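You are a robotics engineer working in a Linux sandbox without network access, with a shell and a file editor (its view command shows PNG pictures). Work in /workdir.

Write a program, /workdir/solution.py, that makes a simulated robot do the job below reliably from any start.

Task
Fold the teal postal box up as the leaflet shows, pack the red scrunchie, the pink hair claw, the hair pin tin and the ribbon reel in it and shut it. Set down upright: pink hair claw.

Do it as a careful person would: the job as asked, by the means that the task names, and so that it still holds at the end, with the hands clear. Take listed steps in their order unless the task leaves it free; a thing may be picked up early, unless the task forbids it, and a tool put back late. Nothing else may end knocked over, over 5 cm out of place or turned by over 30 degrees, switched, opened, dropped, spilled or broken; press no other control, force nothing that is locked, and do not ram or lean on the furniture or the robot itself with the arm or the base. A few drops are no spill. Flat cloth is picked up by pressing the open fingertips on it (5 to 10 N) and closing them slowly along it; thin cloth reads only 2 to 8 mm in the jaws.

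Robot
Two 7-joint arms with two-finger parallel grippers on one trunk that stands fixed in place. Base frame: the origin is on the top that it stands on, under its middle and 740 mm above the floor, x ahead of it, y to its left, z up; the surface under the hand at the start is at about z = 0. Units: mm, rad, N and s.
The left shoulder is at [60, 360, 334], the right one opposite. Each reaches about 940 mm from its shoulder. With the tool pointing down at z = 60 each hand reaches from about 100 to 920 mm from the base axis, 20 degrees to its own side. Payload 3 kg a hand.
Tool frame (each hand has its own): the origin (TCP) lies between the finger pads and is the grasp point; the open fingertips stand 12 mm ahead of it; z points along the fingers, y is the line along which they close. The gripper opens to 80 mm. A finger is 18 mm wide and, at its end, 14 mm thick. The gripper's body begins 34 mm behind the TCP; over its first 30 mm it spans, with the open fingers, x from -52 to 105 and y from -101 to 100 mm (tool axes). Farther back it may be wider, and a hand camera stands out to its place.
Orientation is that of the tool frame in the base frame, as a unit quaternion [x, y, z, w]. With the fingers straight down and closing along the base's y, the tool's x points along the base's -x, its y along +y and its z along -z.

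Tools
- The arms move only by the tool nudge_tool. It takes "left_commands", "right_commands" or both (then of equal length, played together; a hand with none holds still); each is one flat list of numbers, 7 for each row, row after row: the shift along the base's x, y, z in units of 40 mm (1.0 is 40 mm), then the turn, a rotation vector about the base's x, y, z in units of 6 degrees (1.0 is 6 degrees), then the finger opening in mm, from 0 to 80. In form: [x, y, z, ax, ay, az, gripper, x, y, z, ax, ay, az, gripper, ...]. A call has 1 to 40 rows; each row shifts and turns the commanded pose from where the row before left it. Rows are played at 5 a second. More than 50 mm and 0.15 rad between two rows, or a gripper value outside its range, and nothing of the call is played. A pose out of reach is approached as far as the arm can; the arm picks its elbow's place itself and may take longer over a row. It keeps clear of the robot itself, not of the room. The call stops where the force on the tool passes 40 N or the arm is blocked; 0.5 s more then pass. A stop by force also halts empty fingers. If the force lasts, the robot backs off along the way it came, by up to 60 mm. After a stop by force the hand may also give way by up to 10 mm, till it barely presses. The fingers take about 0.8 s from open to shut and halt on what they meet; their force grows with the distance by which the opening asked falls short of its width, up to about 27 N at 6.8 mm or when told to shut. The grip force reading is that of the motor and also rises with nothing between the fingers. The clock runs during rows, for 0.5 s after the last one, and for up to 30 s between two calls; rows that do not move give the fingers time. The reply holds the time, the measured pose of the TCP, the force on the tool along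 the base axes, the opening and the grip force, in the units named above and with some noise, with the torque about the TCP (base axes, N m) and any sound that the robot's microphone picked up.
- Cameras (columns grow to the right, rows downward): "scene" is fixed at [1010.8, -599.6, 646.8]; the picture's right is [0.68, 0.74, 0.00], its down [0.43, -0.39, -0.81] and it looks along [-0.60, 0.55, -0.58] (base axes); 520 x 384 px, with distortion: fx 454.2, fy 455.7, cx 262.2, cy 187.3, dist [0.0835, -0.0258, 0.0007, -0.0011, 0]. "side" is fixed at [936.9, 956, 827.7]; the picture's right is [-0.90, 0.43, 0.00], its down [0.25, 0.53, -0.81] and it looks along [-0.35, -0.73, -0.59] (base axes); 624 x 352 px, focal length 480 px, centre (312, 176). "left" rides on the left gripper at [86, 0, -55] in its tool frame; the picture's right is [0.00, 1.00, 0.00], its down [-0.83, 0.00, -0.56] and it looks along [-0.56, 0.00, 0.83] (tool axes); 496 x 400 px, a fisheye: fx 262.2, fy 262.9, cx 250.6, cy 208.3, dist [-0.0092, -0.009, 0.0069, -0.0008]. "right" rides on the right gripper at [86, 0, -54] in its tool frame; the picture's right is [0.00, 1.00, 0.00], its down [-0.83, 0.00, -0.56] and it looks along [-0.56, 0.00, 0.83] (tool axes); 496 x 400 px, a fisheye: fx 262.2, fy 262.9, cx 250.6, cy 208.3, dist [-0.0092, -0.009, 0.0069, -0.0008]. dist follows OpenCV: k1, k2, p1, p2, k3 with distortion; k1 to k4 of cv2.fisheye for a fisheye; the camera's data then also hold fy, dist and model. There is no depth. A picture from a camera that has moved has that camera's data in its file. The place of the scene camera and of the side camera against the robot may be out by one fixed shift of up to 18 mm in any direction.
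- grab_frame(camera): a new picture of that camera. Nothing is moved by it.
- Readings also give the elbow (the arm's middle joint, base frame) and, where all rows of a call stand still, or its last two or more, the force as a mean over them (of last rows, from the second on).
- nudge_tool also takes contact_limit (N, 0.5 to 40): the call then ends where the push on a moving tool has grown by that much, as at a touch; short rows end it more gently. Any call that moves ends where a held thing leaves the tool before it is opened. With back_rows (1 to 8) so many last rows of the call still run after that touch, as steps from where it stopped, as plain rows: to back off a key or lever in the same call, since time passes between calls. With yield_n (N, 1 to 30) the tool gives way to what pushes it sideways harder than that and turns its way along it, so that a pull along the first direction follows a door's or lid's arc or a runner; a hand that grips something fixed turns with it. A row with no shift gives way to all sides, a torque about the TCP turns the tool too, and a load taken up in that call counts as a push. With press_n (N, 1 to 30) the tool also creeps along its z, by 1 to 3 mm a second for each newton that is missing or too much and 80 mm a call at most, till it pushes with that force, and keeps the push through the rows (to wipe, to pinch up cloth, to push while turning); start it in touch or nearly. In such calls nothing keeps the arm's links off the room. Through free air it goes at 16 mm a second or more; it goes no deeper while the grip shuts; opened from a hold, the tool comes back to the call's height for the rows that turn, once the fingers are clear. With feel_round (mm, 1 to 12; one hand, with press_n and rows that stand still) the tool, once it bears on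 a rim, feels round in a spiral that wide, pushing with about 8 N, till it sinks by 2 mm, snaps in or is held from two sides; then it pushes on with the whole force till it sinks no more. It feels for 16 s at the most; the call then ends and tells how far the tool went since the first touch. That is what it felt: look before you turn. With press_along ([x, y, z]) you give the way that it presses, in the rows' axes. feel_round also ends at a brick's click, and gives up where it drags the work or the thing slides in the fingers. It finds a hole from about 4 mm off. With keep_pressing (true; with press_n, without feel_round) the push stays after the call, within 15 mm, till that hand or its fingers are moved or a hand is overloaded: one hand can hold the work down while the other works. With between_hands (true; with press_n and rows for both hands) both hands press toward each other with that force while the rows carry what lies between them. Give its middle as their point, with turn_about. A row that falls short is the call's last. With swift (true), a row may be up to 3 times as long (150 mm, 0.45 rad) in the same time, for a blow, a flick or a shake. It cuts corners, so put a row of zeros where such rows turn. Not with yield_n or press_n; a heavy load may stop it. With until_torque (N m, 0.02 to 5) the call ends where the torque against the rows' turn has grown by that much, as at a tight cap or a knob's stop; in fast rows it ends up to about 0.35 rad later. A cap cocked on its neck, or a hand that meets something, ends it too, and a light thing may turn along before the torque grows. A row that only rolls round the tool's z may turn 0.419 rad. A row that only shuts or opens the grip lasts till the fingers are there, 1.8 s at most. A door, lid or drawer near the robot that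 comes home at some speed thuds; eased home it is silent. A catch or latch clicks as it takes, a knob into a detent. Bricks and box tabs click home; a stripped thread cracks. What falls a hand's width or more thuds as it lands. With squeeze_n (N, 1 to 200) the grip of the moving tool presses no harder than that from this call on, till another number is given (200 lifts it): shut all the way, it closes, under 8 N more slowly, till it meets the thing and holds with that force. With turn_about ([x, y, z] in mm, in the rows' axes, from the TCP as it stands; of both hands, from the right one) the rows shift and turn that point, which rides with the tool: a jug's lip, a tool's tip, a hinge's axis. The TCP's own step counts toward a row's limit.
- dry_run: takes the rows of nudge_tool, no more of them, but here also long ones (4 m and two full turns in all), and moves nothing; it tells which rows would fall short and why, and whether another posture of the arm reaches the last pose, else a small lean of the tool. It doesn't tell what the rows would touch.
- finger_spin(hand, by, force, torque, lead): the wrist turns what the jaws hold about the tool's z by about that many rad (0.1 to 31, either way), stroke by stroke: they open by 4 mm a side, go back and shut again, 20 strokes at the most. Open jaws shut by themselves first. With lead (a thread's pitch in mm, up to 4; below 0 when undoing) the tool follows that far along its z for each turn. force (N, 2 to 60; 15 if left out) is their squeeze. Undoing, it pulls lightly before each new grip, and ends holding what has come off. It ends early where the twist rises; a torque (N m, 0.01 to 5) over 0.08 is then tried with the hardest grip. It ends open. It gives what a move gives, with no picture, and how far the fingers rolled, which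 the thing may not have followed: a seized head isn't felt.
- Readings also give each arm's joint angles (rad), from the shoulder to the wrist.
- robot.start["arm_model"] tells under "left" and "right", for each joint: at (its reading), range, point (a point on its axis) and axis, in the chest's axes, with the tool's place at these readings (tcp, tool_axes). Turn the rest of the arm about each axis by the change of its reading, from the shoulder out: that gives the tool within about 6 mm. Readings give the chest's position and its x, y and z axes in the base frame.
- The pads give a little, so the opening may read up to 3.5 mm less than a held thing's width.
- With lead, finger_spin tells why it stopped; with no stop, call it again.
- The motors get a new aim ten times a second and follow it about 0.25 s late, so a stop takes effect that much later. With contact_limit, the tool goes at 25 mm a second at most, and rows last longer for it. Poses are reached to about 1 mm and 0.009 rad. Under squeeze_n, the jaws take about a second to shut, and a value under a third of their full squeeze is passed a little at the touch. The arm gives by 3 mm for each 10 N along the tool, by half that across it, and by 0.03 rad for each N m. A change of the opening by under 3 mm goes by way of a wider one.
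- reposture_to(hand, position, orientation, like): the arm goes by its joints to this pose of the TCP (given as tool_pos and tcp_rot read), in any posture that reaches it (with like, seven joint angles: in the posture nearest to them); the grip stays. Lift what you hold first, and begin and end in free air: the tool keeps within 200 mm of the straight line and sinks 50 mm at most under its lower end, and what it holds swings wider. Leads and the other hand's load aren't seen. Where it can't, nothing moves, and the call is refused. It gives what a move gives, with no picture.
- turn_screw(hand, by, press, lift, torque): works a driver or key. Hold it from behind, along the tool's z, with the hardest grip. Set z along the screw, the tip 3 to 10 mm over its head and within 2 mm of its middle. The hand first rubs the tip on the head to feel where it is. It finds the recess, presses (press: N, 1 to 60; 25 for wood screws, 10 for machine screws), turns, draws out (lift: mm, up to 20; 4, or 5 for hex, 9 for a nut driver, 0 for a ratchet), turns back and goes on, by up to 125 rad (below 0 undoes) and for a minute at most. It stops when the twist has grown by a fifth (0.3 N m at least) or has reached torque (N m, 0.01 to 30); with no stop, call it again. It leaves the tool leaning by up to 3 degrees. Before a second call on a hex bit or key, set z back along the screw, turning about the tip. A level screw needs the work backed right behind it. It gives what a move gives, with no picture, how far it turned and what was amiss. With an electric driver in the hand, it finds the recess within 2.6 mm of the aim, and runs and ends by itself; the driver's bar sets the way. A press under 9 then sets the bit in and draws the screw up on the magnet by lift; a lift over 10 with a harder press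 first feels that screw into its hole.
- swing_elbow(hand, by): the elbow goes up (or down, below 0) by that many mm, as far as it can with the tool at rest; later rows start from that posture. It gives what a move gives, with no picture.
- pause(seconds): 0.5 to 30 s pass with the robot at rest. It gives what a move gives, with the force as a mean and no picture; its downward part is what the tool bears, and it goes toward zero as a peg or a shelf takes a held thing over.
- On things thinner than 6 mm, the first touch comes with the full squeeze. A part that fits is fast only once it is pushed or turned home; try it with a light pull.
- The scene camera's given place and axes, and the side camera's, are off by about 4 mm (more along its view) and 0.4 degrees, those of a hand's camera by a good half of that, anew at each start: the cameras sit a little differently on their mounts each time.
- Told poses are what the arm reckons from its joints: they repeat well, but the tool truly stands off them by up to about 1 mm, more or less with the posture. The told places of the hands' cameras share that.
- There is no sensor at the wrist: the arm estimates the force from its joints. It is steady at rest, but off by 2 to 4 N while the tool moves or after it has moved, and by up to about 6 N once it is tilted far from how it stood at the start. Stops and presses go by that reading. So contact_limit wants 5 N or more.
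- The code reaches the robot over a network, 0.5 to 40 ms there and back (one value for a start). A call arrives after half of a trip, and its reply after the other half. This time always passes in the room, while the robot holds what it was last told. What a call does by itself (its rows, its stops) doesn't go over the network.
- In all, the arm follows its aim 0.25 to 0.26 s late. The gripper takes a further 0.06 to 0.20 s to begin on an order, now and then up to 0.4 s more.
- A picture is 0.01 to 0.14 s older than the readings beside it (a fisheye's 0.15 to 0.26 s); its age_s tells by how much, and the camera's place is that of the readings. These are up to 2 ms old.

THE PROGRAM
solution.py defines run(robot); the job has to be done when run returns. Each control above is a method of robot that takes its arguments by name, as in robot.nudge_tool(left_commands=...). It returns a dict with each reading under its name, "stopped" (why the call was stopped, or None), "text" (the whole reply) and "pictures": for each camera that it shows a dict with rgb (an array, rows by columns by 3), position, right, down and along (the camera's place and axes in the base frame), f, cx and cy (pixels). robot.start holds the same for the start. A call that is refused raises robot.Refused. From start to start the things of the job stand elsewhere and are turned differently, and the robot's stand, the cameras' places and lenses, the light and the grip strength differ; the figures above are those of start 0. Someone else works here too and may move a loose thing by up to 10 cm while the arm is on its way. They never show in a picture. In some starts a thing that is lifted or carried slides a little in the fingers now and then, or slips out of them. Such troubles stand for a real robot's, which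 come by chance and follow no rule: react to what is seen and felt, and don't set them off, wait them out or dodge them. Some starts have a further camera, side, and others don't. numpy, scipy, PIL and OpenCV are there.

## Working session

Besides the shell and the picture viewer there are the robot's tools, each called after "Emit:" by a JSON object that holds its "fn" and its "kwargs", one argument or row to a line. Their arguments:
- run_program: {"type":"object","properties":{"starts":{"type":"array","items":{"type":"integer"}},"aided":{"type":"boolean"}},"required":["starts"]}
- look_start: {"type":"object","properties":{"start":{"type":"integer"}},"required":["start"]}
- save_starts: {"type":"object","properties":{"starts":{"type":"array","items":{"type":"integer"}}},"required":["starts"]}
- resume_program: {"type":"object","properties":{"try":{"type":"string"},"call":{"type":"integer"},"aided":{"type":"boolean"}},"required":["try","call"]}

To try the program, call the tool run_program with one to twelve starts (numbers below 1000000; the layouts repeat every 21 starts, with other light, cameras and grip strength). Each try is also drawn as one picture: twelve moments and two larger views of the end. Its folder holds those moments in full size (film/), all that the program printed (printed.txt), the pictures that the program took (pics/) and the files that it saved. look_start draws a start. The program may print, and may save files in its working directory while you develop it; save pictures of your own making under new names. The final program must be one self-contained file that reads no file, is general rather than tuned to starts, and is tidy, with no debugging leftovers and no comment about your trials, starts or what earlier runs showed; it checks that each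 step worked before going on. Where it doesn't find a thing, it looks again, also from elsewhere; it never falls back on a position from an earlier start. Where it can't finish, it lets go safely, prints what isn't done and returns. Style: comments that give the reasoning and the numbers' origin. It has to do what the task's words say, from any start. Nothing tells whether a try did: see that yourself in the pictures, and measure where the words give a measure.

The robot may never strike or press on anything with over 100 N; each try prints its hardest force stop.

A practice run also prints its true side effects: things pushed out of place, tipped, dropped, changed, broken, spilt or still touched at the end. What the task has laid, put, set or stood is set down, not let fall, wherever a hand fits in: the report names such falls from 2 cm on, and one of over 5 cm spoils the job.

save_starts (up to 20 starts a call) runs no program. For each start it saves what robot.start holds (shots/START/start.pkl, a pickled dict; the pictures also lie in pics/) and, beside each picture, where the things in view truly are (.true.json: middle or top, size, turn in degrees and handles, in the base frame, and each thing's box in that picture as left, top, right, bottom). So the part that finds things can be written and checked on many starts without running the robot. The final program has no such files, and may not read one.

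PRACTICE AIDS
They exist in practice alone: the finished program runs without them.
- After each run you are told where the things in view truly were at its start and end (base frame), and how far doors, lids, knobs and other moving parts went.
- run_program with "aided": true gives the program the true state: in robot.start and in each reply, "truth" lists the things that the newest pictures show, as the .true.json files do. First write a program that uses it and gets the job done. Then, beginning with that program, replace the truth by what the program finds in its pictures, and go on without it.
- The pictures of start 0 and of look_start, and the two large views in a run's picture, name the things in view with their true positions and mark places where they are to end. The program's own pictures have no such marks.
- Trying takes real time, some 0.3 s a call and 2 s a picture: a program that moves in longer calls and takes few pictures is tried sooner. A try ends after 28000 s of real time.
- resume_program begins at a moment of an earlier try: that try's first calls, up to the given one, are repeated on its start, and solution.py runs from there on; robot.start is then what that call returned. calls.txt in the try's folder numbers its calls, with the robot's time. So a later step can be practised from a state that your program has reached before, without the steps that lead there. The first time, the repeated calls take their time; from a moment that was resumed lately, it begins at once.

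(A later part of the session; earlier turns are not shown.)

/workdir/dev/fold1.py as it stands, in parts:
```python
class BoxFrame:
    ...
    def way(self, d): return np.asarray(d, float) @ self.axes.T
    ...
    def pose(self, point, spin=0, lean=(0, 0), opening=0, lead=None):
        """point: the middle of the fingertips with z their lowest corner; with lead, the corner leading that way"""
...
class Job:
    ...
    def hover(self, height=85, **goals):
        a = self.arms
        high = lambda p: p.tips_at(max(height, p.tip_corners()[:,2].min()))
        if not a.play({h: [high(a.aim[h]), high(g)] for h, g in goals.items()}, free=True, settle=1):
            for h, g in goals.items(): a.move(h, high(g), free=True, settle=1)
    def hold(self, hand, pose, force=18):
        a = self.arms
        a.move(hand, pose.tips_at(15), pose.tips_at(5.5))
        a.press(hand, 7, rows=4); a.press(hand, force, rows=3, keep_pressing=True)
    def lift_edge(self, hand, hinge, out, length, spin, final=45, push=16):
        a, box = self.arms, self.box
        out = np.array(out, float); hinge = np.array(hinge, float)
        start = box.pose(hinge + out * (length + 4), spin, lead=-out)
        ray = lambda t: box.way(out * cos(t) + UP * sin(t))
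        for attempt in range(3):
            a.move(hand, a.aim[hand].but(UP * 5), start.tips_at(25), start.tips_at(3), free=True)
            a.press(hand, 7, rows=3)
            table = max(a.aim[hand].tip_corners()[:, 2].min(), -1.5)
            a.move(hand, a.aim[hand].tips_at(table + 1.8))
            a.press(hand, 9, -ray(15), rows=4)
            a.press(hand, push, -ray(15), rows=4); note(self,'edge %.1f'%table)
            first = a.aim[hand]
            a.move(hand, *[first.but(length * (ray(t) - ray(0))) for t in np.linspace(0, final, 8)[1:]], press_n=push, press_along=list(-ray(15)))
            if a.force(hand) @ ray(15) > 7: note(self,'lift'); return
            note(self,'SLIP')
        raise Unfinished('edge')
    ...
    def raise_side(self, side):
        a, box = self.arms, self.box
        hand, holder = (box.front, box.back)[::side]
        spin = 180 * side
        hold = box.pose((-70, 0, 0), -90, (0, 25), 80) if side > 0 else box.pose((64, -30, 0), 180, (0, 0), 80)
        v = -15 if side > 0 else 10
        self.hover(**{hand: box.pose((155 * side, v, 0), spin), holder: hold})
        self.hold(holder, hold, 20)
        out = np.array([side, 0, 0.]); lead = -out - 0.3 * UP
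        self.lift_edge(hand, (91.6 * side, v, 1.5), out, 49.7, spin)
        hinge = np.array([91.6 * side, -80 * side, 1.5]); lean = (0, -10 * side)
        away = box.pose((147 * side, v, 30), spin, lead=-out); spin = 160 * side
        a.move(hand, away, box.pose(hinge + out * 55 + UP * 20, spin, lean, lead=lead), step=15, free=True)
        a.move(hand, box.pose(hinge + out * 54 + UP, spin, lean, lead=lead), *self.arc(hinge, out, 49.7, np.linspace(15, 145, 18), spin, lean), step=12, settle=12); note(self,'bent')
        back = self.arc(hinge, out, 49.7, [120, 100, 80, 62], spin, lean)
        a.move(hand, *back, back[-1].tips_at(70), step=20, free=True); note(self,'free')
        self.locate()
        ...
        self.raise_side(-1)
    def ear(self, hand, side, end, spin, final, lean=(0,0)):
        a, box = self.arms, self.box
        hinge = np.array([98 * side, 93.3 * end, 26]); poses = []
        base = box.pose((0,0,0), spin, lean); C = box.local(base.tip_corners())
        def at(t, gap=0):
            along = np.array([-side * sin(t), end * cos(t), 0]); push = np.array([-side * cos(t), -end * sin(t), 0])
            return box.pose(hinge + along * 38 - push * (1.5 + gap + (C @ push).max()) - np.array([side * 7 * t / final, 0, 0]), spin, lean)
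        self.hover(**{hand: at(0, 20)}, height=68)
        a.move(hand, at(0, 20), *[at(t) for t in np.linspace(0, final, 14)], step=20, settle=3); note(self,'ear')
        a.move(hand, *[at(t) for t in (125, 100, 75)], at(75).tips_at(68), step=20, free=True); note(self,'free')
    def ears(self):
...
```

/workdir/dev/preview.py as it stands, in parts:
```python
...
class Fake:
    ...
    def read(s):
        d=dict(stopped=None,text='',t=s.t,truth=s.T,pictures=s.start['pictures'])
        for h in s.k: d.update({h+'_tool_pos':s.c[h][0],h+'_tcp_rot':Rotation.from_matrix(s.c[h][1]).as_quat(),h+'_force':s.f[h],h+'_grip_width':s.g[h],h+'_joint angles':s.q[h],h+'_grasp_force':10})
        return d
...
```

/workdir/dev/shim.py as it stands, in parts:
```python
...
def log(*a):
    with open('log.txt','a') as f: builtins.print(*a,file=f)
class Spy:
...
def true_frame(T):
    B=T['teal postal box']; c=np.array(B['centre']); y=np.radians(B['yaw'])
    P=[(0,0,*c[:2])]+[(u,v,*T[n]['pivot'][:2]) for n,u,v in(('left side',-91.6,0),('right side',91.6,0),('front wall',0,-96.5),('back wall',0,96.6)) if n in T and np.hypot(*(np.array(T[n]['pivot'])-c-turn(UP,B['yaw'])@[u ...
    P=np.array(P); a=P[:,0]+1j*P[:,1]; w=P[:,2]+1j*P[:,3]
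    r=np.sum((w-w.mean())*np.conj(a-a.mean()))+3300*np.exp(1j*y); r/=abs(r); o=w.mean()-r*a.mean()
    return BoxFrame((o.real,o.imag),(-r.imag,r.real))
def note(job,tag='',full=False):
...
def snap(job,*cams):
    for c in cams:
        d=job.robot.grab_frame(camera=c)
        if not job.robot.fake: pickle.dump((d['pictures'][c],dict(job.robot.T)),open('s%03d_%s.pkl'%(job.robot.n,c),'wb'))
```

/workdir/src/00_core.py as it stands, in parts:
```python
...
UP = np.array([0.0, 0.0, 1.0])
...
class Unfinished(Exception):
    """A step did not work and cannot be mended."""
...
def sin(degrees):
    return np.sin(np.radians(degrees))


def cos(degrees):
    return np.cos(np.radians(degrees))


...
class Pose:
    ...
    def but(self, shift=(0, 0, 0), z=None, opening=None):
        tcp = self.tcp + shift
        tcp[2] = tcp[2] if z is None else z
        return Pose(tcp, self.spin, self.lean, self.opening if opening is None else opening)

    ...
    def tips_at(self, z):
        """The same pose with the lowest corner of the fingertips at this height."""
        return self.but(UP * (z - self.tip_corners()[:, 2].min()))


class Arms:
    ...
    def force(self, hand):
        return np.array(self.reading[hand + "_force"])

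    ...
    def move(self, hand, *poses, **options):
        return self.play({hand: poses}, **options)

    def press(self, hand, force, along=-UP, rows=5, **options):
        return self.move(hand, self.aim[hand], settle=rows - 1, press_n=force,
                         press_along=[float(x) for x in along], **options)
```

Emit:
{"fn": "run_program", "kwargs": {
  "starts": [4],
  "aided": true
}}

```text
start 4: the program crashed; ended at 65 s after 39 calls; force stops 2, the hardest at 40 N; side effects: post box is still touched; picture: runs/023_start4/film.png
truly, at the start (base frame, mm): teal postal box middle [526.0, 61.0, 2.0], turned 5.0 degrees; red scrunchie middle [495.0, -223.0, 14.0], its own corners [[517.0, -240.0, 14.0], [516.0, -204.0, 13.0], [472.0, -204.0, 13.0], [471.0, -238.0, 14.0]], 73% lying open; teal postal box inside top [526.0, 63.0, 3.0], turned 5.0 degrees; pink hair claw middle [491.0, -305.0, 19.0], turned 87.0 degrees; hair pin tin middle [401.0, -301.0, 14.0], turned 87.0 degrees; ribbon reel middle [405.0, -219.0, 15.0], turned 87.0 degrees; teal postal box right side middle [642.0, 71.0, 2.0], turned to 0.0 degrees (shut 90.0, open 0.0); teal postal box right back ear middle [632.0, 191.0, 2.0], turned to 0.0 degrees (shut 90.0, open 0.0); teal postal box back wall middle [516.0, 182.0, 2.0], turned to -0.0 degrees (shut 90.0, open 0.0); teal postal box right front ear middle [652.0, -51.0, 2.0], turned to -0.0 degrees (shut 90.0, open 0.0); teal postal box front wall middle [536.0, -60.0, 2.0], turned to -0.0 degrees (shut 90.0, open 0.0); order tray middle [448.0, -262.0, 6.0], turned 87.0 degrees; teal postal box right lid wing middle [612.0, 310.0, 2.0], turned to 0.0 degrees (shut 90.0, open 0.0); teal postal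 box wall top middle [539.0, -87.0, 2.0], turned to -0.0 degrees (shut 90.0, open 0.0); teal postal box left side middle [411.0, 52.0, 2.0], turned to 0.0 degrees (shut 90.0, open 0.0); teal postal box lid middle [507.0, 298.0, 2.0], turned to 0.0 degrees (shut 90.0, open 0.0)
truly, at the end (base frame, mm): teal postal box middle [535.0, 62.0, 2.0], turned 5.0 degrees; red scrunchie middle [495.0, -223.0, 14.0], its own corners [[517.0, -240.0, 14.0], [516.0, -204.0, 13.0], [472.0, -204.0, 13.0], [471.0, -238.0, 14.0]], 73% lying open; teal postal box inside top [535.0, 64.0, 3.0], turned 5.0 degrees; pink hair claw middle [491.0, -305.0, 19.0], turned 87.0 degrees; hair pin tin middle [401.0, -301.0, 14.0], turned 87.0 degrees; ribbon reel middle [405.0, -219.0, 15.0], turned 87.0 degrees; teal postal box left side middle [419.0, 53.0, 2.0], turned to 0.4 degrees (shut 90.0, open 0.0); teal postal box right side middle [633.0, 70.0, 25.0], turned to 74.1 degrees (shut 90.0, open 0.0); teal postal box right front ear middle [643.0, -52.0, 25.0], turned to -1.3 degrees (shut 90.0, open 0.0); teal postal box front wall middle [544.0, -59.0, 2.0], turned to 0.0 degrees (shut 90.0, open 0.0); teal postal box left back ear middle [410.0, 173.0, 2.0], turned to 0.1 degrees (shut 90.0, open 0.0); teal postal box wall top middle [547.0, -87.0, 2.0], turned to -0.0 degrees (shut 90.0, open 0.0); teal postal box left front ear middle [429.0, -69.0, 2.0], turned to 0.0 degrees (shut 90.0, open 0.0); teal postal box inner wall middle [549.0, -114.0, 2.0], turned to -0.0 degrees (shut 90.0, open 0.0); teal postal box right back ear middle [624.0, 190.0, 25.0], turned to -1.3 degrees (shut 90.0, open 0.0); teal postal box back wall middle [525.0, 183.0, 2.0], turned to 0.0 degrees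 (shut 90.0, open 0.0)
truly, parts that move: teal postal box right side turns from 90 (shut) to 0 (open) degrees: 0 at the start, 0 to 135 on the way, 74.1 at the end; teal postal box right back ear turns from 90 (shut) to 0 (open) degrees: 0 at the start, -1.4 to 0 on the way, -1.3 at the end; teal postal box back wall turns from 90 (shut) to 0 (open) degrees: -0 at the start, -0 to 0.1 on the way, 0 at the end; teal postal box right front ear turns from 90 (shut) to 0 (open) degrees: -0 at the start, -1.4 to -0 on the way, -1.3 at the end; teal postal box front wall turns from 90 (shut) to 0 (open) degrees: -0 at the start, -0 to -0 on the way, 0 at the end; teal postal box right lid wing turns from 90 (shut) to 0 (open) degrees: 0 at the start, 0 to 0 on the way, 0 at the end; teal postal box wall top turns from 90 (shut) to 0 (open) degrees: -0 at the start, -0 to -0 on the way, -0 at the end; teal postal box left side turns from 90 (shut) to 0 (open) degrees: 0 at the start, 0 to 0.4 on the way, 0.4 at the end
Traceback (most recent call last):
  File "solution.py", line 304, in run
    job.sides(); job.ears(); note(job,'ears',True)
    ~~~~~~~~~^^
  File "solution.py", line 229, in sides
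    self.raise_side(-1)
    ~~~~~~~~~~~~~~~^^^^
  File "solution.py", line 216, in raise_side
    self.lift_edge(hand, (91.6 * side, v, 1.5), out, 49.7, spin)
    ~~~~~~~~~~~~~~^^^^^^^^^^^^^^^^^^^^^^^^^^^^^^^^^^^^^^^^^^^^^^
  File "solution.py", line 197, in lift_edge
    raise Unfinished('edge')
<run_path>.Unfinished: edge
```

```bash
cd /workdir && dev/log
```

```text
#2 t4 look box 526 61 4.8  |F 0 -249 329.4 f -1 0 1 g0 |K -59 129 335.0 f -1 -0 -1 g80
#11 t18 edge -1.5 box 525 60 4.2  |F 149 -15 -0.2 f 14 2 2 g0 |K -70 1 7.0 f -9 1 20 g80
  TXT 12 right hand out of reach, approached as far as the arm can: row 7 (row 7: the arm would meet the robot's body; short by 3.0 mm and 0.0 rad)
#12 t20 lift box 523 59 4.1 RS44 |F 136 -14 33.1 f 11 0 5 g0 |K -69 1 6.8 f -12 2 21 g79
#14 t29 bent box 524 59 3.8 RS135 RFE-1 RBE-1 |F 78 -67 30.2 f 2 3 9 g0 |K -69 1 6.9 f -7 2 20 g80
#15 t31 free box 524 59 3.8 RS74 |F 133 -66 72.2 f -2 2 -2 g0 |K -69 1 6.9 f -7 3 21 g80
  STOP 26 stopped in row 3 (left hand): the force on the tool passed its limit at 40 N 
#26 t47 edge 0.4 box 524 60 3.8  |F 64 -30 3.2 f -3 2 3 g80 |K -152 8 0.4 f -0 -1 0 g0
#27 t49 SLIP box 525 60 3.8  |F 64 -31 3.2 f -2 2 3 g80 |K -115 8 29.1 f -2 0 -0 g0
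  STOP 29 stopped in row 3 (left hand): the force on the tool passed its limit at 40 N 
#32 t55 edge 0.4 box 531 62 4.2  |F 57 -32 3.2 f -2 2 2 g80 |K -149 9 0.4 f -8 -1 6 g0
#33 t57 SLIP box 535 62 4.6  |F 53 -32 3.2 f -2 1 2 g80 |K -118 9 28.7 f -1 -1 -1 g0
#38 t63 edge 0.7 box 535 62 4.5  |F 53 -32 3.3 f -2 1 2 g80 |K -163 9 0.5 f -10 0 10 g0
#39 t65 SLIP box 535 62 4.5  |F 53 -32 3.2 f -2 1 2 g80 |K -125 10 27.3 f -1 -1 -1 g0
```

```bash
cd /workdir && python3 - <<'E'
s=open('dev/fold1.py').read()
s=s.replace("""            a.move(hand, a.aim[hand].tips_at(table + 1.8))
            a.press(hand, 9, -ray(15), rows=4)
            a.press(hand, push, -ray(15), rows=4);""","""            a.move(hand, a.aim[hand].but(UP * 4), free=True)
            a.move(hand, a.aim[hand].tips_at(table + 0.4)); note(self,'low')
            a.press(hand, 9, -ray(0), rows=4); note(self,'touch')
            a.press(hand, push, -ray(0), rows=4);""").replace("final=45, push=16","final=45, push=17")
open('dev/fold1.py','w').write(s)
E
cat > dev/m2.py <<'E'
def _loc(self): self.box=true_frame(self.robot.T)
Job.locate=_loc
def run(robot):
    job=Job(Spy(robot)); job.locate(); a=job.arms; box=job.box; F,K=box.front,box.back
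    job.raise_side(-1); job.ears(); note(job,'ears',True); snap(job,'scene')
E
cat src/00_core.py dev/fold1.py dev/shim.py dev/m2.py > solution.py
```

```text
(no output)
```

Emit:
{"fn": "resume_program", "kwargs": {
  "try": "023_start4",
  "call": 17,
  "aided": true
}}

```text
start 4: the program crashed; ended at 67 s after 25 calls; force stops 0; side effects: post box is still touched; post box left side is still touched; picture: runs/024_start4/film.png
truly, at the start (base frame, mm): teal postal box middle [526.0, 61.0, 2.0], turned 5.0 degrees; red scrunchie middle [495.0, -223.0, 14.0], its own corners [[517.0, -240.0, 14.0], [516.0, -204.0, 13.0], [472.0, -204.0, 13.0], [471.0, -238.0, 14.0]], 73% lying open; teal postal box inside top [526.0, 63.0, 3.0], turned 5.0 degrees; pink hair claw middle [491.0, -305.0, 19.0], turned 87.0 degrees; hair pin tin middle [401.0, -301.0, 14.0], turned 87.0 degrees; ribbon reel middle [405.0, -219.0, 15.0], turned 87.0 degrees; teal postal box right side middle [642.0, 71.0, 2.0], turned to 0.0 degrees (shut 90.0, open 0.0); teal postal box right back ear middle [632.0, 191.0, 2.0], turned to 0.0 degrees (shut 90.0, open 0.0); teal postal box back wall middle [516.0, 182.0, 2.0], turned to -0.0 degrees (shut 90.0, open 0.0); teal postal box right front ear middle [652.0, -51.0, 2.0], turned to -0.0 degrees (shut 90.0, open 0.0); teal postal box front wall middle [536.0, -60.0, 2.0], turned to -0.0 degrees (shut 90.0, open 0.0); order tray middle [448.0, -262.0, 6.0], turned 87.0 degrees; teal postal box right lid wing middle [612.0, 310.0, 2.0], turned to 0.0 degrees (shut 90.0, open 0.0); teal postal box wall top middle [539.0, -87.0, 2.0], turned to -0.0 degrees (shut 90.0, open 0.0); teal postal box left side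 middle [411.0, 52.0, 2.0], turned to 0.0 degrees (shut 90.0, open 0.0); teal postal box lid middle [507.0, 298.0, 2.0], turned to 0.0 degrees (shut 90.0, open 0.0)
truly, at the end (base frame, mm): teal postal box middle [529.0, 61.0, 2.0], turned 3.0 degrees; red scrunchie middle [495.0, -223.0, 14.0], its own corners [[517.0, -240.0, 14.0], [516.0, -204.0, 13.0], [472.0, -204.0, 13.0], [471.0, -238.0, 14.0]], 73% lying open; teal postal box inside top [529.0, 63.0, 3.0], turned 3.0 degrees; pink hair claw middle [491.0, -305.0, 19.0], turned 87.0 degrees; hair pin tin middle [401.0, -301.0, 14.0], turned 87.0 degrees; ribbon reel middle [405.0, -219.0, 15.0], turned 87.0 degrees; teal postal box left side middle [429.0, 56.0, 25.0], turned to 69.8 degrees (shut 90.0, open 0.0); teal postal box right side middle [627.0, 66.0, 25.0], turned to 74.3 degrees (shut 90.0, open 0.0); teal postal box right front ear middle [634.0, -56.0, 25.0], turned to -1.4 degrees (shut 90.0, open 0.0); teal postal box front wall middle [535.0, -60.0, 2.0], turned to 0.0 degrees (shut 90.0, open 0.0); teal postal box left back ear middle [423.0, 176.0, 25.0], turned to 0.1 degrees (shut 90.0, open 0.0); teal postal box left front ear middle [436.0, -67.0, 25.0], turned to 0.0 degrees (shut 90.0, open 0.0); teal postal box wall top middle [537.0, -88.0, 2.0], turned to -0.0 degrees (shut 90.0, open 0.0); teal postal box right back ear middle [621.0, 187.0, 25.0], turned to -1.3 degrees (shut 90.0, open 0.0); teal postal box inner wall middle [538.0, -115.0, 2.0], turned to -0.0 degrees (shut 90.0, open 0.0); teal postal box back wall middle [522.0, 182.0, 2.0], turned to 0.0 degrees (shut 90.0, open 0.0)
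truly, parts that move: teal postal box right side turns from 90 (shut) to 0 (open) degrees: 0 at the start, 0 to 135 on the way, 74.3 at the end; teal postal box right back ear turns from 90 (shut) to 0 (open) degrees: 0 at the start, -1.4 to 0 on the way, -1.3 at the end; teal postal box back wall turns from 90 (shut) to 0 (open) degrees: -0 at the start, -0 to 0.1 on the way, 0 at the end; teal postal box right front ear turns from 90 (shut) to 0 (open) degrees: -0 at the start, -1.4 to -0 on the way, -1.4 at the end; teal postal box front wall turns from 90 (shut) to 0 (open) degrees: -0 at the start, -0 to -0 on the way, 0 at the end; teal postal box right lid wing turns from 90 (shut) to 0 (open) degrees: 0 at the start, 0 to 0 on the way, 0 at the end; teal postal box wall top turns from 90 (shut) to 0 (open) degrees: -0 at the start, -0 to -0 on the way, -0 at the end; teal postal box left side turns from 90 (shut) to 0 (open) degrees: 0 at the start, 0 to 69.8 on the way, 69.8 at the end
Traceback (most recent call last):
  File "solution.py", line 303, in run
    job.raise_side(-1); job.ears(); note(job,'ears',True); snap(job,'scene')
    ~~~~~~~~~~~~~~^^^^
  File "solution.py", line 217, in raise_side
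    self.lift_edge(hand, (91.6 * side, v, 1.5), out, 49.7, spin)
    ~~~~~~~~~~~~~~^^^^^^^^^^^^^^^^^^^^^^^^^^^^^^^^^^^^^^^^^^^^^^
  File "solution.py", line 198, in lift_edge
    raise Unfinished('edge')
<run_path>.Unfinished: edge
```

```bash
cd /workdir && dev/log
```

```text
#8 t46 low box 524 60 3.8 RS74 RFE-1 RBE-1 |F 64 -30 3.2 f -7 -4 21 g80 |K -155 9 0.6 f -1 1 -1 g0
#9 t47 touch box 525 60 3.8  |F 64 -30 3.2 f -4 -2 20 g80 |K -149 9 0.9 f -7 0 -0 g0
#10 t48 edge 0.5 box 527 61 3.6  |F 64 -30 3.2 f 3 1 19 g80 |K -149 9 0.5 f -15 1 4 g0
#11 t50 SLIP box 529 61 3.2 LS12 |F 63 -30 3.4 f 7 -1 19 g80 |K -130 6 35.8 f -2 -0 -1 g0
#15 t54 low box 529 61 3.0  |F 63 -30 3.4 f 5 -2 19 g80 |K -161 8 0.6 f -1 -0 0 g0
#16 t56 touch box 529 61 3.0  |F 63 -30 3.2 f 5 -2 20 g80 |K -154 7 1.4 f -1 0 1 g0
#17 t57 edge 0.5 box 529 61 3.0 LS11 |F 63 -30 3.2 f 5 -2 20 g80 |K -148 8 0.7 f -14 2 4 g0
#18 t59 SLIP box 529 61 3.0 LS58 |F 63 -30 3.2 f 6 -1 19 g80 |K -127 8 34.3 f -6 0 -4 g0
#22 t63 low box 529 61 3.1 LS26 |F 63 -30 3.2 f 5 1 20 g80 |K -158 6 1.0 f -1 -1 1 g0
#23 t64 touch box 529 61 3.0  |F 63 -30 3.2 f 5 1 20 g80 |K -151 6 1.3 f -2 -1 -1 g0
#24 t65 edge 0.6 box 529 61 3.1 LS27 |F 63 -30 3.2 f 5 1 20 g80 |K -145 7 2.2 f -16 2 6 g0
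#25 t67 SLIP box 529 61 3.1 LS70 |F 63 -30 3.2 f 5 1 20 g80 |K -118 6 33.0 f -6 -0 -2 g0
```

```bash
cd /workdir && python3 - <<'E'
s=open('dev/fold1.py').read()
s=s.replace("note(self,'low')","idle = a.force(hand)").replace("; note(self,'touch')","")
s=s.replace("if a.force(hand) @ ray(15) > 7:","if (a.force(hand) - idle) @ ray(0) > 3.5:").replace("        raise Unfinished('edge')\n","")
s=s.replace("def hold(self, hand, pose, force=18):","def hold(self, hand, pose, force=18, brace=(0,0,0)):").replace("a.press(hand, force, rows=3, keep_pressing=True)","a.move(hand, a.aim[hand], a.aim[hand], a.aim[hand], a.aim[hand].but(self.box.way(brace)), step=2, press_n=force, press_along=[0,0,-1], keep_pressing=True)")
s=s.replace("self.hold(holder, hold, 20)","self.hold(holder, hold, 20, (-4 * (side < 0), 0, 0)); note(self,'held')")
open('dev/fold1.py','w').write(s)
E
cat src/00_core.py dev/fold1.py dev/shim.py dev/m2.py > solution.py
```

```text
(no output)
```

Emit:
{"fn": "resume_program", "kwargs": {
  "try": "023_start4",
  "call": 17,
  "aided": true
}}

```text
start 4: the program ran to its end; ended at 126 s after 51 calls; force stops 2, the hardest at 40 N; side effects: post box front is still touched; post box roll is still touched; post box right front ear is still touched; picture: runs/025_start4/film.png
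truly, at the start (base frame, mm): teal postal box middle [526.0, 61.0, 2.0], turned 5.0 degrees; red scrunchie middle [495.0, -223.0, 14.0], its own corners [[517.0, -240.0, 14.0], [516.0, -204.0, 13.0], [472.0, -204.0, 13.0], [471.0, -238.0, 14.0]], 73% lying open; teal postal box inside top [526.0, 63.0, 3.0], turned 5.0 degrees; pink hair claw middle [491.0, -305.0, 19.0], turned 87.0 degrees; hair pin tin middle [401.0, -301.0, 14.0], turned 87.0 degrees; ribbon reel middle [405.0, -219.0, 15.0], turned 87.0 degrees; teal postal box right side middle [642.0, 71.0, 2.0], turned to 0.0 degrees (shut 90.0, open 0.0); teal postal box right back ear middle [632.0, 191.0, 2.0], turned to 0.0 degrees (shut 90.0, open 0.0); teal postal box back wall middle [516.0, 182.0, 2.0], turned to -0.0 degrees (shut 90.0, open 0.0); teal postal box right front ear middle [652.0, -51.0, 2.0], turned to -0.0 degrees (shut 90.0, open 0.0); teal postal box front wall middle [536.0, -60.0, 2.0], turned to -0.0 degrees (shut 90.0, open 0.0); order tray middle [448.0, -262.0, 6.0], turned 87.0 degrees; teal postal box right lid wing middle [612.0, 310.0, 2.0], turned to 0.0 degrees (shut 90.0, open 0.0); teal postal box wall top middle [539.0, -87.0, 2.0], turned to -0.0 degrees (shut 90.0, open 0.0); teal postal box left side middle [411.0, 52.0, 2.0], turned to 0.0 degrees (shut 90.0, open 0.0); teal postal box lid middle [507.0, 298.0, 2.0], turned to 0.0 degrees (shut 90.0, open 0.0)
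truly, at the end (base frame, mm): teal postal box middle [536.0, 58.0, 2.0], turned -2.0 degrees; red scrunchie middle [495.0, -223.0, 14.0], its own corners [[517.0, -240.0, 14.0], [516.0, -204.0, 13.0], [472.0, -204.0, 13.0], [471.0, -238.0, 14.0]], 73% lying open; teal postal box inside top [536.0, 60.0, 3.0], turned -2.0 degrees; pink hair claw middle [491.0, -305.0, 19.0], turned 87.0 degrees; hair pin tin middle [401.0, -301.0, 14.0], turned 87.0 degrees; ribbon reel middle [405.0, -219.0, 15.0], turned 87.0 degrees; teal postal box wall top middle [532.0, -91.0, 2.0], turned to -0.1 degrees (shut 90.0, open 0.0); teal postal box front wall middle [533.0, -63.0, 2.0], turned to 0.0 degrees (shut 90.0, open 0.0); teal postal box inner wall middle [531.0, -119.0, 2.0], turned to 0.1 degrees (shut 90.0, open 0.0); teal postal box left front ear middle [435.0, -62.0, 25.0], turned to -1.5 degrees (shut 90.0, open 0.0); teal postal box back wall middle [539.0, 179.0, 2.0], turned to -0.0 degrees (shut 90.0, open 0.0); teal postal box right back ear middle [636.0, 176.0, 26.0], turned to -1.2 degrees (shut 90.0, open 0.0); teal postal box right front ear middle [607.0, -57.0, 29.0], turned to 47.7 degrees (shut 90.0, open 0.0); teal postal box lid middle [543.0, 295.0, 2.0], turned to 0.0 degrees (shut 90.0, open 0.0); teal postal box left back ear middle [455.0, 178.0, 28.0], turned to 27.6 degrees (shut 90.0, open 0.0); teal postal box right lid wing middle [649.0, 295.0, 2.0], turned to 0.2 degrees (shut 90.0, open 0.0)
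truly, parts that move: teal postal box right side turns from 90 (shut) to 0 (open) degrees: 0 at the start, 0 to 80.4 on the way, 80.4 at the end; teal postal box right back ear turns from 90 (shut) to 0 (open) degrees: 0 at the start, -1.4 to 0 on the way, -1.2 at the end; teal postal box back wall turns from 90 (shut) to 0 (open) degrees: -0 at the start, -0.1 to 0.1 on the way, -0 at the end; teal postal box right front ear turns from 90 (shut) to 0 (open) degrees: -0 at the start, -1.4 to 49.3 on the way, 47.7 at the end; teal postal box front wall turns from 90 (shut) to 0 (open) degrees: -0 at the start, -0 to 0.9 on the way, 0 at the end; teal postal box right lid wing turns from 90 (shut) to 0 (open) degrees: 0 at the start, 0 to 0.2 on the way, 0.2 at the end; teal postal box wall top turns from 90 (shut) to 0 (open) degrees: -0 at the start, -0.2 to 0.9 on the way, -0.1 at the end; teal postal box left side turns from 90 (shut) to 0 (open) degrees: 0 at the start, 0 to 139.1 on the way, 76.7 at the end
```

```bash
cd /workdir && dev/log
```

```text
#4 t42 held box 524 59 4.0 RS74 RFE-1 RBE-1 |F 65 -30 3.1 f 2 -2 20 g79 |K -155 11 85.1 f -0 -1 0 g0
#10 t49 edge 0.4 box 524 60 3.7  |F 65 -30 3.1 f 3 -2 19 g79 |K -149 9 0.5 f -18 1 5 g0
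#11 t51 SLIP box 526 60 3.3 LS39 |F 64 -30 3.1 f 7 -2 20 g80 |K -136 8 35.3 f -5 -1 -2 g0
#17 t57 edge 0.7 box 525 61 3.3 LS14 |F 64 -30 3.3 f 5 -1 21 g80 |K -148 7 1.2 f -16 2 5 g0
#18 t59 SLIP box 525 61 3.2 LS60 |F 64 -30 3.3 f 5 -1 21 g80 |K -126 7 33.8 f -5 -0 -3 g0
#24 t66 edge 0.4 box 525 61 3.2 LS30 |F 65 -30 3.3 f 6 -1 19 g80 |K -144 6 2.5 f -17 0 8 g0
#25 t68 lift box 525 61 3.2 LS70 |F 65 -30 3.3 f 6 -0 20 g80 |K -118 7 32.6 f -5 1 -2 g0
#27 t77 bent box 524 61 3.2 LS139 LBE-9 |F 64 -30 3.3 f 4 2 20 g80 |K -75 87 26.3 f -5 -0 8 g0
#28 t78 free box 524 61 3.2 LS77 LBE-0 |F 64 -30 3.3 f 2 -1 21 g80 |K -130 87 72.7 f -1 1 -0 g0
  STOP 35 stopped in row 10 (left hand): the force on the tool passed its limit at 40 N 
#35 t93 ear box 510 69 0.0 RFE19 IW1 |F 103 -136 27.5 f -1 1 2 g0 |K 4 182 3.7 f -1 1 1 g80
#36 t95 free box 503 82 -0.7 RFE41 |F 91 -134 67.5 f -3 2 1 g0 |K 10 169 3.5 f 0 -1 1 g80
#38 t102 ear box 506 85 -0.1 LFE-1 |F -34 -95 25.8 f -1 0 0 g0 |K 9 166 3.5 f -2 1 2 g80
#39 t104 free box 506 85 -0.1  |F -36 -144 68.1 f -1 1 2 g0 |K 9 166 3.5 f -3 1 3 g80
  STOP 46 stopped in row 12 (right hand): the force on the tool passed its limit at 40 N 
#46 t115 ear box 528 68 -4.1 LS91 LBE23 IW0 |F -11 -151 4.2 f -1 2 2 g80 |K -95 134 27.7 f -1 -1 -1 g0
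#47 t117 free box 536 57 -1.8 LS77 RFE49 LBE28 |F -24 -140 3.6 f -2 2 3 g80 |K -96 142 68.2 f -2 -0 -1 g0
#49 t124 ear box 536 58 -1.7 RS80 RFE48 |F -24 -141 3.5 f -1 2 3 g80 |K 25 96 26.4 f -1 -2 -1 g0
#50 t126 free box 536 58 -1.7  |F -24 -141 3.5 f -0 2 2 g80 |K 28 143 68.6 f -2 -1 -1 g0
#50 t126 ears box 536 58 -1.7 LS77 RS80 LFE-2 RFE48 LBE28 RBE-1 FW0 WT-0 IW0 BW-0 LID0 LW0 RW0 |F -24 -141 3.5 f -0 2 2 g80 |K 28 143 68.6 f -2 -1 -1 g0
```

```bash
cd /workdir && sed -n '17,19p;44,47p' runs/025_start4/calls.txt && python3 - <<'E'
s=open('dev/fold1.py').read()
s=s.replace(", keep_pressing=True)",")")
i=s.index("    def ear(")
s=s[:i]+'''    def ear(self, hand, side, end, final=148):
        a, box = self.arms, self.box
        hinge = np.array([93 * side, 93.3 * end, 22])
        def at(t, opening):
            along = np.array([-side * sin(t), end * cos(t), 0])
            return box.pose(hinge + along * 46, -end * (90 + side * (90 - t)), opening=opening)
        self.hover(**{hand: at(0, 60)}, height=68)
        a.move(hand, at(0, 60), at(0, 0), settle=1); note(self,'pinch')
        a.move(hand, *[at(t, 0) for t in np.linspace(0, 60, 10)[1:]]); note(self,'60'); log(a.reading[hand+'_wrist_torque'],a.reading[hand+'_grasp_force'])
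        a.move(hand, *[at(t, 0) for t in np.linspace(60, final, 14)[1:]], settle=5); note(self,'ear')
        a.move(hand, *[at(t, 0) for t in np.linspace(final, 85, 10)[1:]], at(85, 30), at(85, 30).tips_at(68), free=True); note(self,'free')
        self.locate()
    def ears(self):
        box = self.box; F, K = box.front, box.back
        hold = box.pose((0, 190, 0), -90, (0, 0), 80)
        self.hover(**{K: hold}); self.hover(**{F: box.pose((93, -139, 0), 180)})
        self.hold(K, hold, 16)
        for side in (1, -1): self.ear(F, side, -1)
        box=self.box
        hold = box.pose((0, -175, 0), 90, (0, 0), 80)
        self.hover(**{F: hold}); self.hover(**{K: box.pose((93, 139, 0), -180)})
        self.hold(F, hold, 16)
        for side in (1, -1): self.ear(K, side, 1)
'''
open('dev/fold1.py','w').write(s)
s=open('dev/preview.py').read()
s=s.replace("h+'_grasp_force':10","h+'_grasp_force':10,h+'_wrist_torque':[0,0,0]")
open('dev/preview.py','w').write(s)
E
cat src/00_core.py dev/fold1.py dev/shim.py dev/m1.py > solution.py; python3 dev/preview.py 4
sed -i 's/job.raise_side(-1); //' dev/m2.py; cat src/00_core.py dev/fold1.py dev/shim.py dev/m2.py > solution.py
```

```text
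17 36.6 s nudge_tool
18 38.1 s nudge_tool
19 39.5 s nudge_tool
44 76.8 s nudge_tool
45 78.5 s nudge_tool
46 81.6 s nudge_tool
47 85.6 s nudge_tool
4 t=130 held@11 arms=12; edge 3.0@17 arms=10; lift@19 arms=6; bent@28 arms=-4; free@29 arms=1; held@41 arms=11; edge 3.0@47 arms=9; lift@49 arms=3; bent@58 arms=8; free@60 arms=26; pinch@71 arms=23
```

Emit:
{"fn": "resume_program", "kwargs": {
  "try": "025_start4",
  "call": 45,
  "aided": true
}}

```text
start 4: the program ran to its end; ended at 154 s after 31 calls; force stops 1, the hardest at 40 N; side effects: post box inner is still touched; picture: runs/026_start4/film.png
truly, at the start (base frame, mm): teal postal box middle [526.0, 61.0, 2.0], turned 5.0 degrees; red scrunchie middle [495.0, -223.0, 14.0], its own corners [[517.0, -240.0, 14.0], [516.0, -204.0, 13.0], [472.0, -204.0, 13.0], [471.0, -238.0, 14.0]], 73% lying open; teal postal box inside top [526.0, 63.0, 3.0], turned 5.0 degrees; pink hair claw middle [491.0, -305.0, 19.0], turned 87.0 degrees; hair pin tin middle [401.0, -301.0, 14.0], turned 87.0 degrees; ribbon reel middle [405.0, -219.0, 15.0], turned 87.0 degrees; teal postal box right side middle [642.0, 71.0, 2.0], turned to 0.0 degrees (shut 90.0, open 0.0); teal postal box right back ear middle [632.0, 191.0, 2.0], turned to 0.0 degrees (shut 90.0, open 0.0); teal postal box back wall middle [516.0, 182.0, 2.0], turned to -0.0 degrees (shut 90.0, open 0.0); teal postal box right front ear middle [652.0, -51.0, 2.0], turned to -0.0 degrees (shut 90.0, open 0.0); teal postal box front wall middle [536.0, -60.0, 2.0], turned to -0.0 degrees (shut 90.0, open 0.0); order tray middle [448.0, -262.0, 6.0], turned 87.0 degrees; teal postal box right lid wing middle [612.0, 310.0, 2.0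], turned to 0.0 degrees (shut 90.0, open 0.0); teal postal box wall top middle [539.0, -87.0, 2.0], turned to -0.0 degrees (shut 90.0, open 0.0); teal postal box left side middle [411.0, 52.0, 2.0], turned to 0.0 degrees (shut 90.0, open 0.0); teal postal box lid middle [507.0, 298.0, 2.0], turned to 0.0 degrees (shut 90.0, open 0.0)
truly, at the end (base frame, mm): teal postal box middle [524.0, 61.0, 2.0], turned 3.0 degrees; red scrunchie middle [495.0, -223.0, 14.0], its own corners [[517.0, -240.0, 14.0], [516.0, -204.0, 13.0], [472.0, -204.0, 13.0], [471.0, -238.0, 14.0]], 73% lying open; teal postal box inside top [524.0, 63.0, 3.0], turned 3.0 degrees; pink hair claw middle [491.0, -305.0, 19.0], turned 87.0 degrees; hair pin tin middle [401.0, -301.0, 14.0], turned 87.0 degrees; ribbon reel middle [405.0, -219.0, 15.0], turned 87.0 degrees; teal postal box inner wall middle [534.0, -115.0, 2.0], turned to 0.2 degrees (shut 90.0, open 0.0); teal postal box wall top middle [532.0, -88.0, 2.0], turned to -0.1 degrees (shut 90.0, open 0.0); teal postal box front wall middle [531.0, -60.0, 2.0], turned to -0.0 degrees (shut 90.0, open 0.0); teal postal box left back ear middle [413.0, 176.0, 22.0], turned to -1.5 degrees (shut 90.0, open 0.0); teal postal box back wall middle [517.0, 182.0, 2.0], turned to 0.1 degrees (shut 90.0, open 0.0); teal postal box left front ear middle [427.0, -67.0, 23.0], turned to -1.2 degrees (shut 90.0, open 0.0); teal postal box right front ear middle [635.0, -55.0, 22.0], turned to -1.3 degrees (shut 90.0, open 0.0); teal postal box left side middle [421.0, 55.0, 23.0], turned to 60.3 degrees (shut 90.0, open 0.0); teal postal box right back ear middle [622.0, 187.0, 22.0], turned to -1.2 degrees (shut 90.0, open 0.0); teal postal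 box lid middle [511.0, 298.0, 2.0], turned to -0.1 degrees (shut 90.0, open 0.0)
truly, parts that move: teal postal box right side turns from 90 (shut) to 0 (open) degrees: 0 at the start, 0 to 74.3 on the way, 59.2 at the end; teal postal box right back ear turns from 90 (shut) to 0 (open) degrees: 0 at the start, -1.4 to 0 on the way, -1.2 at the end; teal postal box back wall turns from 90 (shut) to 0 (open) degrees: -0 at the start, -0.2 to 0.1 on the way, 0.1 at the end; teal postal box right front ear turns from 90 (shut) to 0 (open) degrees: -0 at the start, -1.4 to -0 on the way, -1.3 at the end; teal postal box front wall turns from 90 (shut) to 0 (open) degrees: -0 at the start, -0 to 0.2 on the way, -0 at the end; teal postal box right lid wing turns from 90 (shut) to 0 (open) degrees: 0 at the start, 0 to 0.2 on the way, 0.1 at the end; teal postal box wall top turns from 90 (shut) to 0 (open) degrees: -0 at the start, -0.1 to -0 on the way, -0.1 at the end; teal postal box left side turns from 90 (shut) to 0 (open) degrees: 0 at the start, 0 to 139.1 on the way, 60.3 at the end
```

```bash
cd /workdir && dev/log
```

```text
#7 t91 pinch box 524 61 3.0 LS77 RS74 RFE-1 RBE-1 |F 93 -140 22.0 f -1 0 3 g0 |K -0 189 3.3 f -7 0 17 g79
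#8 t94 60 box 524 61 3.0  |F 54 -116 22.0 f -0 1 1 g0 |K -0 189 3.3 f -7 0 16 g79
[-0.07, -0.06, 0.14] 16.6
#9 t98 ear box 524 61 3.2 RS59 |F 69 -55 21.8 f 0 0 2 g0 |K 0 189 3.3 f -6 0 16 g79
#10 t101 free box 524 61 3.2  |F 48 -98 68.1 f -0 1 -0 g30 |K 0 189 3.3 f -7 1 16 g79
  STOP 12 stopped in row 3 (right hand): the force on the tool passed its limit at 40 N 
#12 t106 pinch box 524 61 3.0  |F -93 -138 46.4 f -1 1 1 g63 |K 0 189 3.6 f -2 -0 0 g80
#13 t108 60 box 524 61 3.0 LFE-1 |F -52 -116 23.0 f -2 1 0 g0 |K 0 189 3.6 f -1 0 2 g80
[-0.09, -0.23, 0.02] 17.1
#14 t112 ear box 524 61 3.0 LS72 |F -68 -55 22.3 f -0 1 2 g0 |K 0 189 3.6 f -1 -1 1 g80
#15 t116 free box 524 61 3.0  |F -47 -99 68.7 f -2 1 0 g30 |K 0 189 3.6 f -1 -1 0 g80
#22 t128 pinch box 524 61 3.0  |F -0 -175 3.2 f -4 -1 15 g80 |K 93 139 22.0 f -2 -2 -0 g0
#23 t131 60 box 524 61 3.0  |F -0 -175 3.2 f -4 -1 14 g80 |K 53 116 21.7 f -1 -0 -1 g0
[-0.1, 0.1, -0.1] 18.2
#24 t135 ear box 524 61 3.1  |F -0 -175 3.2 f -4 -1 15 g80 |K 68 54 21.7 f -1 0 -1 g0
#25 t138 free box 524 61 3.2  |F -1 -175 3.2 f -4 -2 16 g80 |K 47 97 67.8 f 0 -1 -0 g30
#27 t144 pinch box 524 61 3.2 LS60 LBE-2 |F -1 -175 3.2 f -3 -2 14 g80 |K -94 140 22.1 f -2 1 1 g0
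#28 t146 60 box 524 61 3.2  |F -1 -175 3.2 f -3 -2 15 g80 |K -53 116 21.6 f -1 1 -0 g0
[-0.22, -0.01, -0.05] 17.3
#29 t151 ear box 524 61 3.2  |F -1 -175 3.2 f -3 -1 15 g80 |K -69 55 21.8 f -1 1 -2 g0
#30 t154 free box 524 61 3.2  |F -1 -175 3.2 f -3 -1 15 g80 |K -47 97 67.9 f -1 1 -1 g30
#30 t154 ears box 524 61 3.2 LS60 RS59 LFE-1 RFE-1 LBE-2 RBE-1 FW-0 WT-0 IW0 BW0 LID-0 LW0 RW0 |F -1 -175 3.2 f -3 -1 15 g80 |K -47 97 67.9 f -1 1 -1 g30
```

```bash
cd /workdir && python3 - <<'E'
s=open('dev/fold1.py').read()
s=s.replace("-end * (90 + side * (90 - t))","-end * side * (90 - t)")
s=s.replace("""        self.hover(**{hand: at(0, 60)}, height=68)
        a.move(hand, at(0, 60), at(0, 0), settle=1); note(self,'pinch')
""","""        astride = at(18, 70).but(box.way([18 * side, 0, 0]))
        self.hover(**{hand: astride}, height=68)
        a.move(hand, astride, astride.but(opening=26), at(18, 26), at(18, 0), step=20); note(self,'pinch')
""").replace("np.linspace(0, 60, 10)","np.linspace(18, 60, 7)")
s=s.replace("(93, -139, 0), 180)","(93, -139, 0), 72)").replace("(93, 139, 0), -180)","(93, 139, 0), -72)")
open('dev/fold1.py','w').write(s)
E
cat src/00_core.py dev/fold1.py dev/shim.py dev/m1.py > solution.py; python3 dev/preview.py 4 | sed 's/.*free@60//'
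cat src/00_core.py dev/fold1.py dev/shim.py dev/m2.py > solution.py
```

```text
 arms=26; pinch@74 arms=23
```

Emit:
{"fn": "resume_program", "kwargs": {
  "try": "025_start4",
  "call": 45,
  "aided": true
}}

```text
start 4: the program ran to its end; ended at 157 s after 31 calls; force stops 0; side effects: post box inner is still touched; picture: runs/027_start4/film.png
truly, at the start (base frame, mm): teal postal box middle [526.0, 61.0, 2.0], turned 5.0 degrees; red scrunchie middle [495.0, -223.0, 14.0], its own corners [[517.0, -240.0, 14.0], [516.0, -204.0, 13.0], [472.0, -204.0, 13.0], [471.0, -238.0, 14.0]], 73% lying open; teal postal box inside top [526.0, 63.0, 3.0], turned 5.0 degrees; pink hair claw middle [491.0, -305.0, 19.0], turned 87.0 degrees; hair pin tin middle [401.0, -301.0, 14.0], turned 87.0 degrees; ribbon reel middle [405.0, -219.0, 15.0], turned 87.0 degrees; teal postal box right side middle [642.0, 71.0, 2.0], turned to 0.0 degrees (shut 90.0, open 0.0); teal postal box right back ear middle [632.0, 191.0, 2.0], turned to 0.0 degrees (shut 90.0, open 0.0); teal postal box back wall middle [516.0, 182.0, 2.0], turned to -0.0 degrees (shut 90.0, open 0.0); teal postal box right front ear middle [652.0, -51.0, 2.0], turned to -0.0 degrees (shut 90.0, open 0.0); teal postal box front wall middle [536.0, -60.0, 2.0], turned to -0.0 degrees (shut 90.0, open 0.0); order tray middle [448.0, -262.0, 6.0], turned 87.0 degrees; teal postal box right lid wing middle [612.0, 310.0, 2.0], turned to 0.0 degrees (shut 90.0, open 0.0); teal postal box wall top middle [539.0, -87.0, 2.0], turned to -0.0 degrees (shut 90.0, open 0.0); teal postal box left side middle [411.0, 52.0, 2.0], turned to 0.0 degrees (shut 90.0, open 0.0); teal postal box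 lid middle [507.0, 298.0, 2.0], turned to 0.0 degrees (shut 90.0, open 0.0)
truly, at the end (base frame, mm): teal postal box middle [525.0, 62.0, 2.0], turned 3.0 degrees; red scrunchie middle [495.0, -223.0, 14.0], its own corners [[517.0, -240.0, 14.0], [516.0, -204.0, 13.0], [472.0, -204.0, 13.0], [471.0, -238.0, 14.0]], 73% lying open; teal postal box inside top [525.0, 64.0, 3.0], turned 3.0 degrees; pink hair claw middle [491.0, -305.0, 19.0], turned 87.0 degrees; hair pin tin middle [401.0, -301.0, 14.0], turned 87.0 degrees; ribbon reel middle [405.0, -219.0, 15.0], turned 87.0 degrees; teal postal box inner wall middle [535.0, -114.0, 2.0], turned to 0.3 degrees (shut 90.0, open 0.0); teal postal box wall top middle [534.0, -87.0, 2.0], turned to 0.2 degrees (shut 90.0, open 0.0); teal postal box left back ear middle [449.0, 157.0, 32.0], turned to 77.8 degrees (shut 90.0, open 0.0); teal postal box front wall middle [532.0, -59.0, 2.0], turned to -0.6 degrees (shut 90.0, open 0.0); teal postal box back wall middle [519.0, 183.0, 2.0], turned to -0.1 degrees (shut 90.0, open 0.0); teal postal box left front ear middle [462.0, -41.0, 32.0], turned to 77.6 degrees (shut 90.0, open 0.0); teal postal box right front ear middle [601.0, -33.0, 33.0], turned to 77.8 degrees (shut 90.0, open 0.0); teal postal box left side middle [429.0, 57.0, 26.0], turned to 76.9 degrees (shut 90.0, open 0.0); teal postal box right back ear middle [592.0, 165.0, 32.0], turned to 78.0 degrees (shut 90.0, open 0.0); teal postal box lid middle [513.0, 299.0, 2.0], turned to 0.2 degrees (shut 90.0, open 0.0)
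truly, parts that move: teal postal box right side turns from 90 (shut) to 0 (open) degrees: 0 at the start, 0 to 89.2 on the way, 74.7 at the end; teal postal box right back ear turns from 90 (shut) to 0 (open) degrees: 0 at the start, -1.3 to 146.3 on the way, 78 at the end; teal postal box back wall turns from 90 (shut) to 0 (open) degrees: -0 at the start, -1.6 to 0.7 on the way, -0.1 at the end; teal postal box right front ear turns from 90 (shut) to 0 (open) degrees: -0 at the start, -1.3 to 145.9 on the way, 77.8 at the end; teal postal box front wall turns from 90 (shut) to 0 (open) degrees: -0 at the start, -2.4 to 0.5 on the way, -0.6 at the end; teal postal box right lid wing turns from 90 (shut) to 0 (open) degrees: 0 at the start, 0 to 0.2 on the way, 0.2 at the end; teal postal box wall top turns from 90 (shut) to 0 (open) degrees: -0 at the start, -0.1 to 0.8 on the way, 0.2 at the end; teal postal box left side turns from 90 (shut) to 0 (open) degrees: 0 at the start, 0 to 89.3 on the way, 76.9 at the end
```

```bash
cd /workdir && dev/log
```

```text
#7 t94 pinch box 525 61 3.2 TILT1 LS77 RS74 RFE18 RBE-1 |F 78 -138 22.0 f 2 1 3 g3 |K 0 190 3.4 f -6 1 18 g79
#8 t96 60 box 525 60 3.6 TILT1 RFE60 |F 52 -116 22.5 f -0 2 1 g3 |K 1 190 3.4 f -5 1 18 g79
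[-0.01, -0.04, 0.13] 23.9
#9 t100 ear box 525 60 3.0 RS87 RFE146 |F 67 -54 22.0 f -6 -1 2 g3 |K -0 190 3.2 f -4 0 18 g79
#10 t103 free box 526 60 3.2 RFE78 |F 46 -97 68.4 f -1 1 2 g30 |K 0 190 3.2 f -2 1 18 g80
#12 t109 pinch box 525 60 3.0 TILT1 LFE18 |F -77 -137 22.1 f 1 -1 3 g3 |K -0 190 3.2 f -1 0 18 g80
#13 t111 60 box 525 60 2.9 TILT1 LFE60 |F -52 -117 21.8 f -0 1 3 g3 |K -0 190 3.2 f -2 0 18 g80
[0.1, -0.21, -0.15] 24.3
#14 t115 ear box 525 60 3.2 LS87 LFE146 BW-2 LID2 |F -67 -55 21.8 f 3 1 0 g3 |K 0 190 3.2 f -2 -1 17 g80
#15 t118 free box 525 60 3.0 LFE78 BW-1 LID0 |F -46 -98 67.6 f -0 2 0 g30 |K -0 190 3.2 f -2 -0 16 g80
#22 t132 pinch box 527 60 3.0 TILT1 RS89 RBE19 |F -0 -175 3.2 f -2 0 13 g80 |K 78 137 22.2 f -1 -1 -0 g3
#23 t134 60 box 527 60 3.0 RBE60 |F 0 -175 3.2 f -2 0 14 g80 |K 52 116 22.0 f -1 1 -1 g3
[-0.06, 0.05, -0.12] 24.6
#24 t138 ear box 527 61 2.9 LS77 RS88 RBE146 FW-1 |F 1 -175 3.2 f 0 2 13 g80 |K 66 54 21.3 f -5 -1 -0 g3
#25 t142 free box 527 61 2.8 RS75 RBE78 |F 1 -175 3.2 f 0 2 12 g80 |K 45 96 67.4 f -2 -0 -1 g30
#27 t148 pinch box 527 61 3.0 TILT1 LS89 LBE18 FW0 |F 0 -175 3.2 f 0 3 12 g80 |K -77 138 21.7 f 2 -1 -1 g3
#28 t149 60 box 526 61 3.0 LBE60 |F 0 -175 3.2 f 1 3 12 g80 |K -51 117 21.6 f -1 -3 -1 g3
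[-0.1, -0.13, 0.07] 24.3
#29 t153 ear box 526 62 3.0 LS88 LBE146 FW-2 IW2 |F 0 -175 3.2 f -1 4 12 g80 |K -66 54 22.1 f 3 -2 -0 g3
#30 t156 free box 525 62 3.2 LS77 LBE78 FW-1 IW0 |F 0 -175 3.2 f -1 3 12 g80 |K -45 97 67.7 f -0 1 0 g30
#30 t156 ears box 525 62 3.2 LS77 RS75 LFE78 RFE78 LBE78 RBE78 FW-1 WT0 IW0 BW-0 LID0 LW0 RW0 |F 0 -175 3.2 f -1 3 12 g80 |K -45 97 67.7 f -0 1 0 g30
```

```bash
cd /workdir && python3 - <<'E'
s=open('dev/fold1.py').read()
s=s.replace("""        a.move(hand, *[at(t, 0) for t in np.linspace(18, 60, 7)[1:]]); note(self,'60'); log(a.reading[hand+'_wrist_torque'],a.reading[hand+'_grasp_force'])
        a.move(hand, *[at(t, 0) for t in np.linspace(60, final, 14)[1:]], settle=5); note(self,'ear')
""","""        a.move(hand, *[at(t, 0) for t in np.linspace(18, final, 20)[1:]], settle=5)
""").replace("; note(self,'pinch')","")
open('dev/fold1.py','w').write(s)
E
cat > dev/head.py <<'E'

def _loc(self): self.box=true_frame(self.robot.T)
Job.locate=_loc
def run(robot):
    job=Job(Spy(robot)); job.locate(); a=job.arms; box=job.box; F,K=box.front,box.back
E
cat > dev/mk <<'E'
cd /workdir; cat src/00_core.py dev/fold1.py dev/shim.py dev/head.py - > solution.py; python3 -m py_compile solution.py
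E
chmod +x dev/mk; dev/mk <<'E'
    job.hover(**{F:box.pose((0,-212,0),90)}); snap(job,'scene',F)
    hold=box.pose((0,72,0),0,(0,0),80); job.hover(**{K:hold}); job.hold(K,hold,20); note(job,'held')
    job.lift_edge(F,(0,-149,1.5),(0,-1,0),51,90,final=55)
    P=lambda d,z: box.pose((0,-96.5-d,z),90,lead=(0,1,0))
    a.move(F,P(100,35),P(109,20),step=15,free=True); note(job,'rel')
    for d,z in((108,1),(101,3),(96,14),(88,32),(70,50),(50,60),(25,66),(0,68),(-20,66),(-38,56)):
        a.move(F,P(d,z),step=8); note(job,'p')
        if np.linalg.norm(a.force(F))>22: break
    snap(job,'scene')
    a.move(F,P(-10,70),P(40,70),P(100,60),step=12); note(job,'rel')
E
```

```text
(no output)
```

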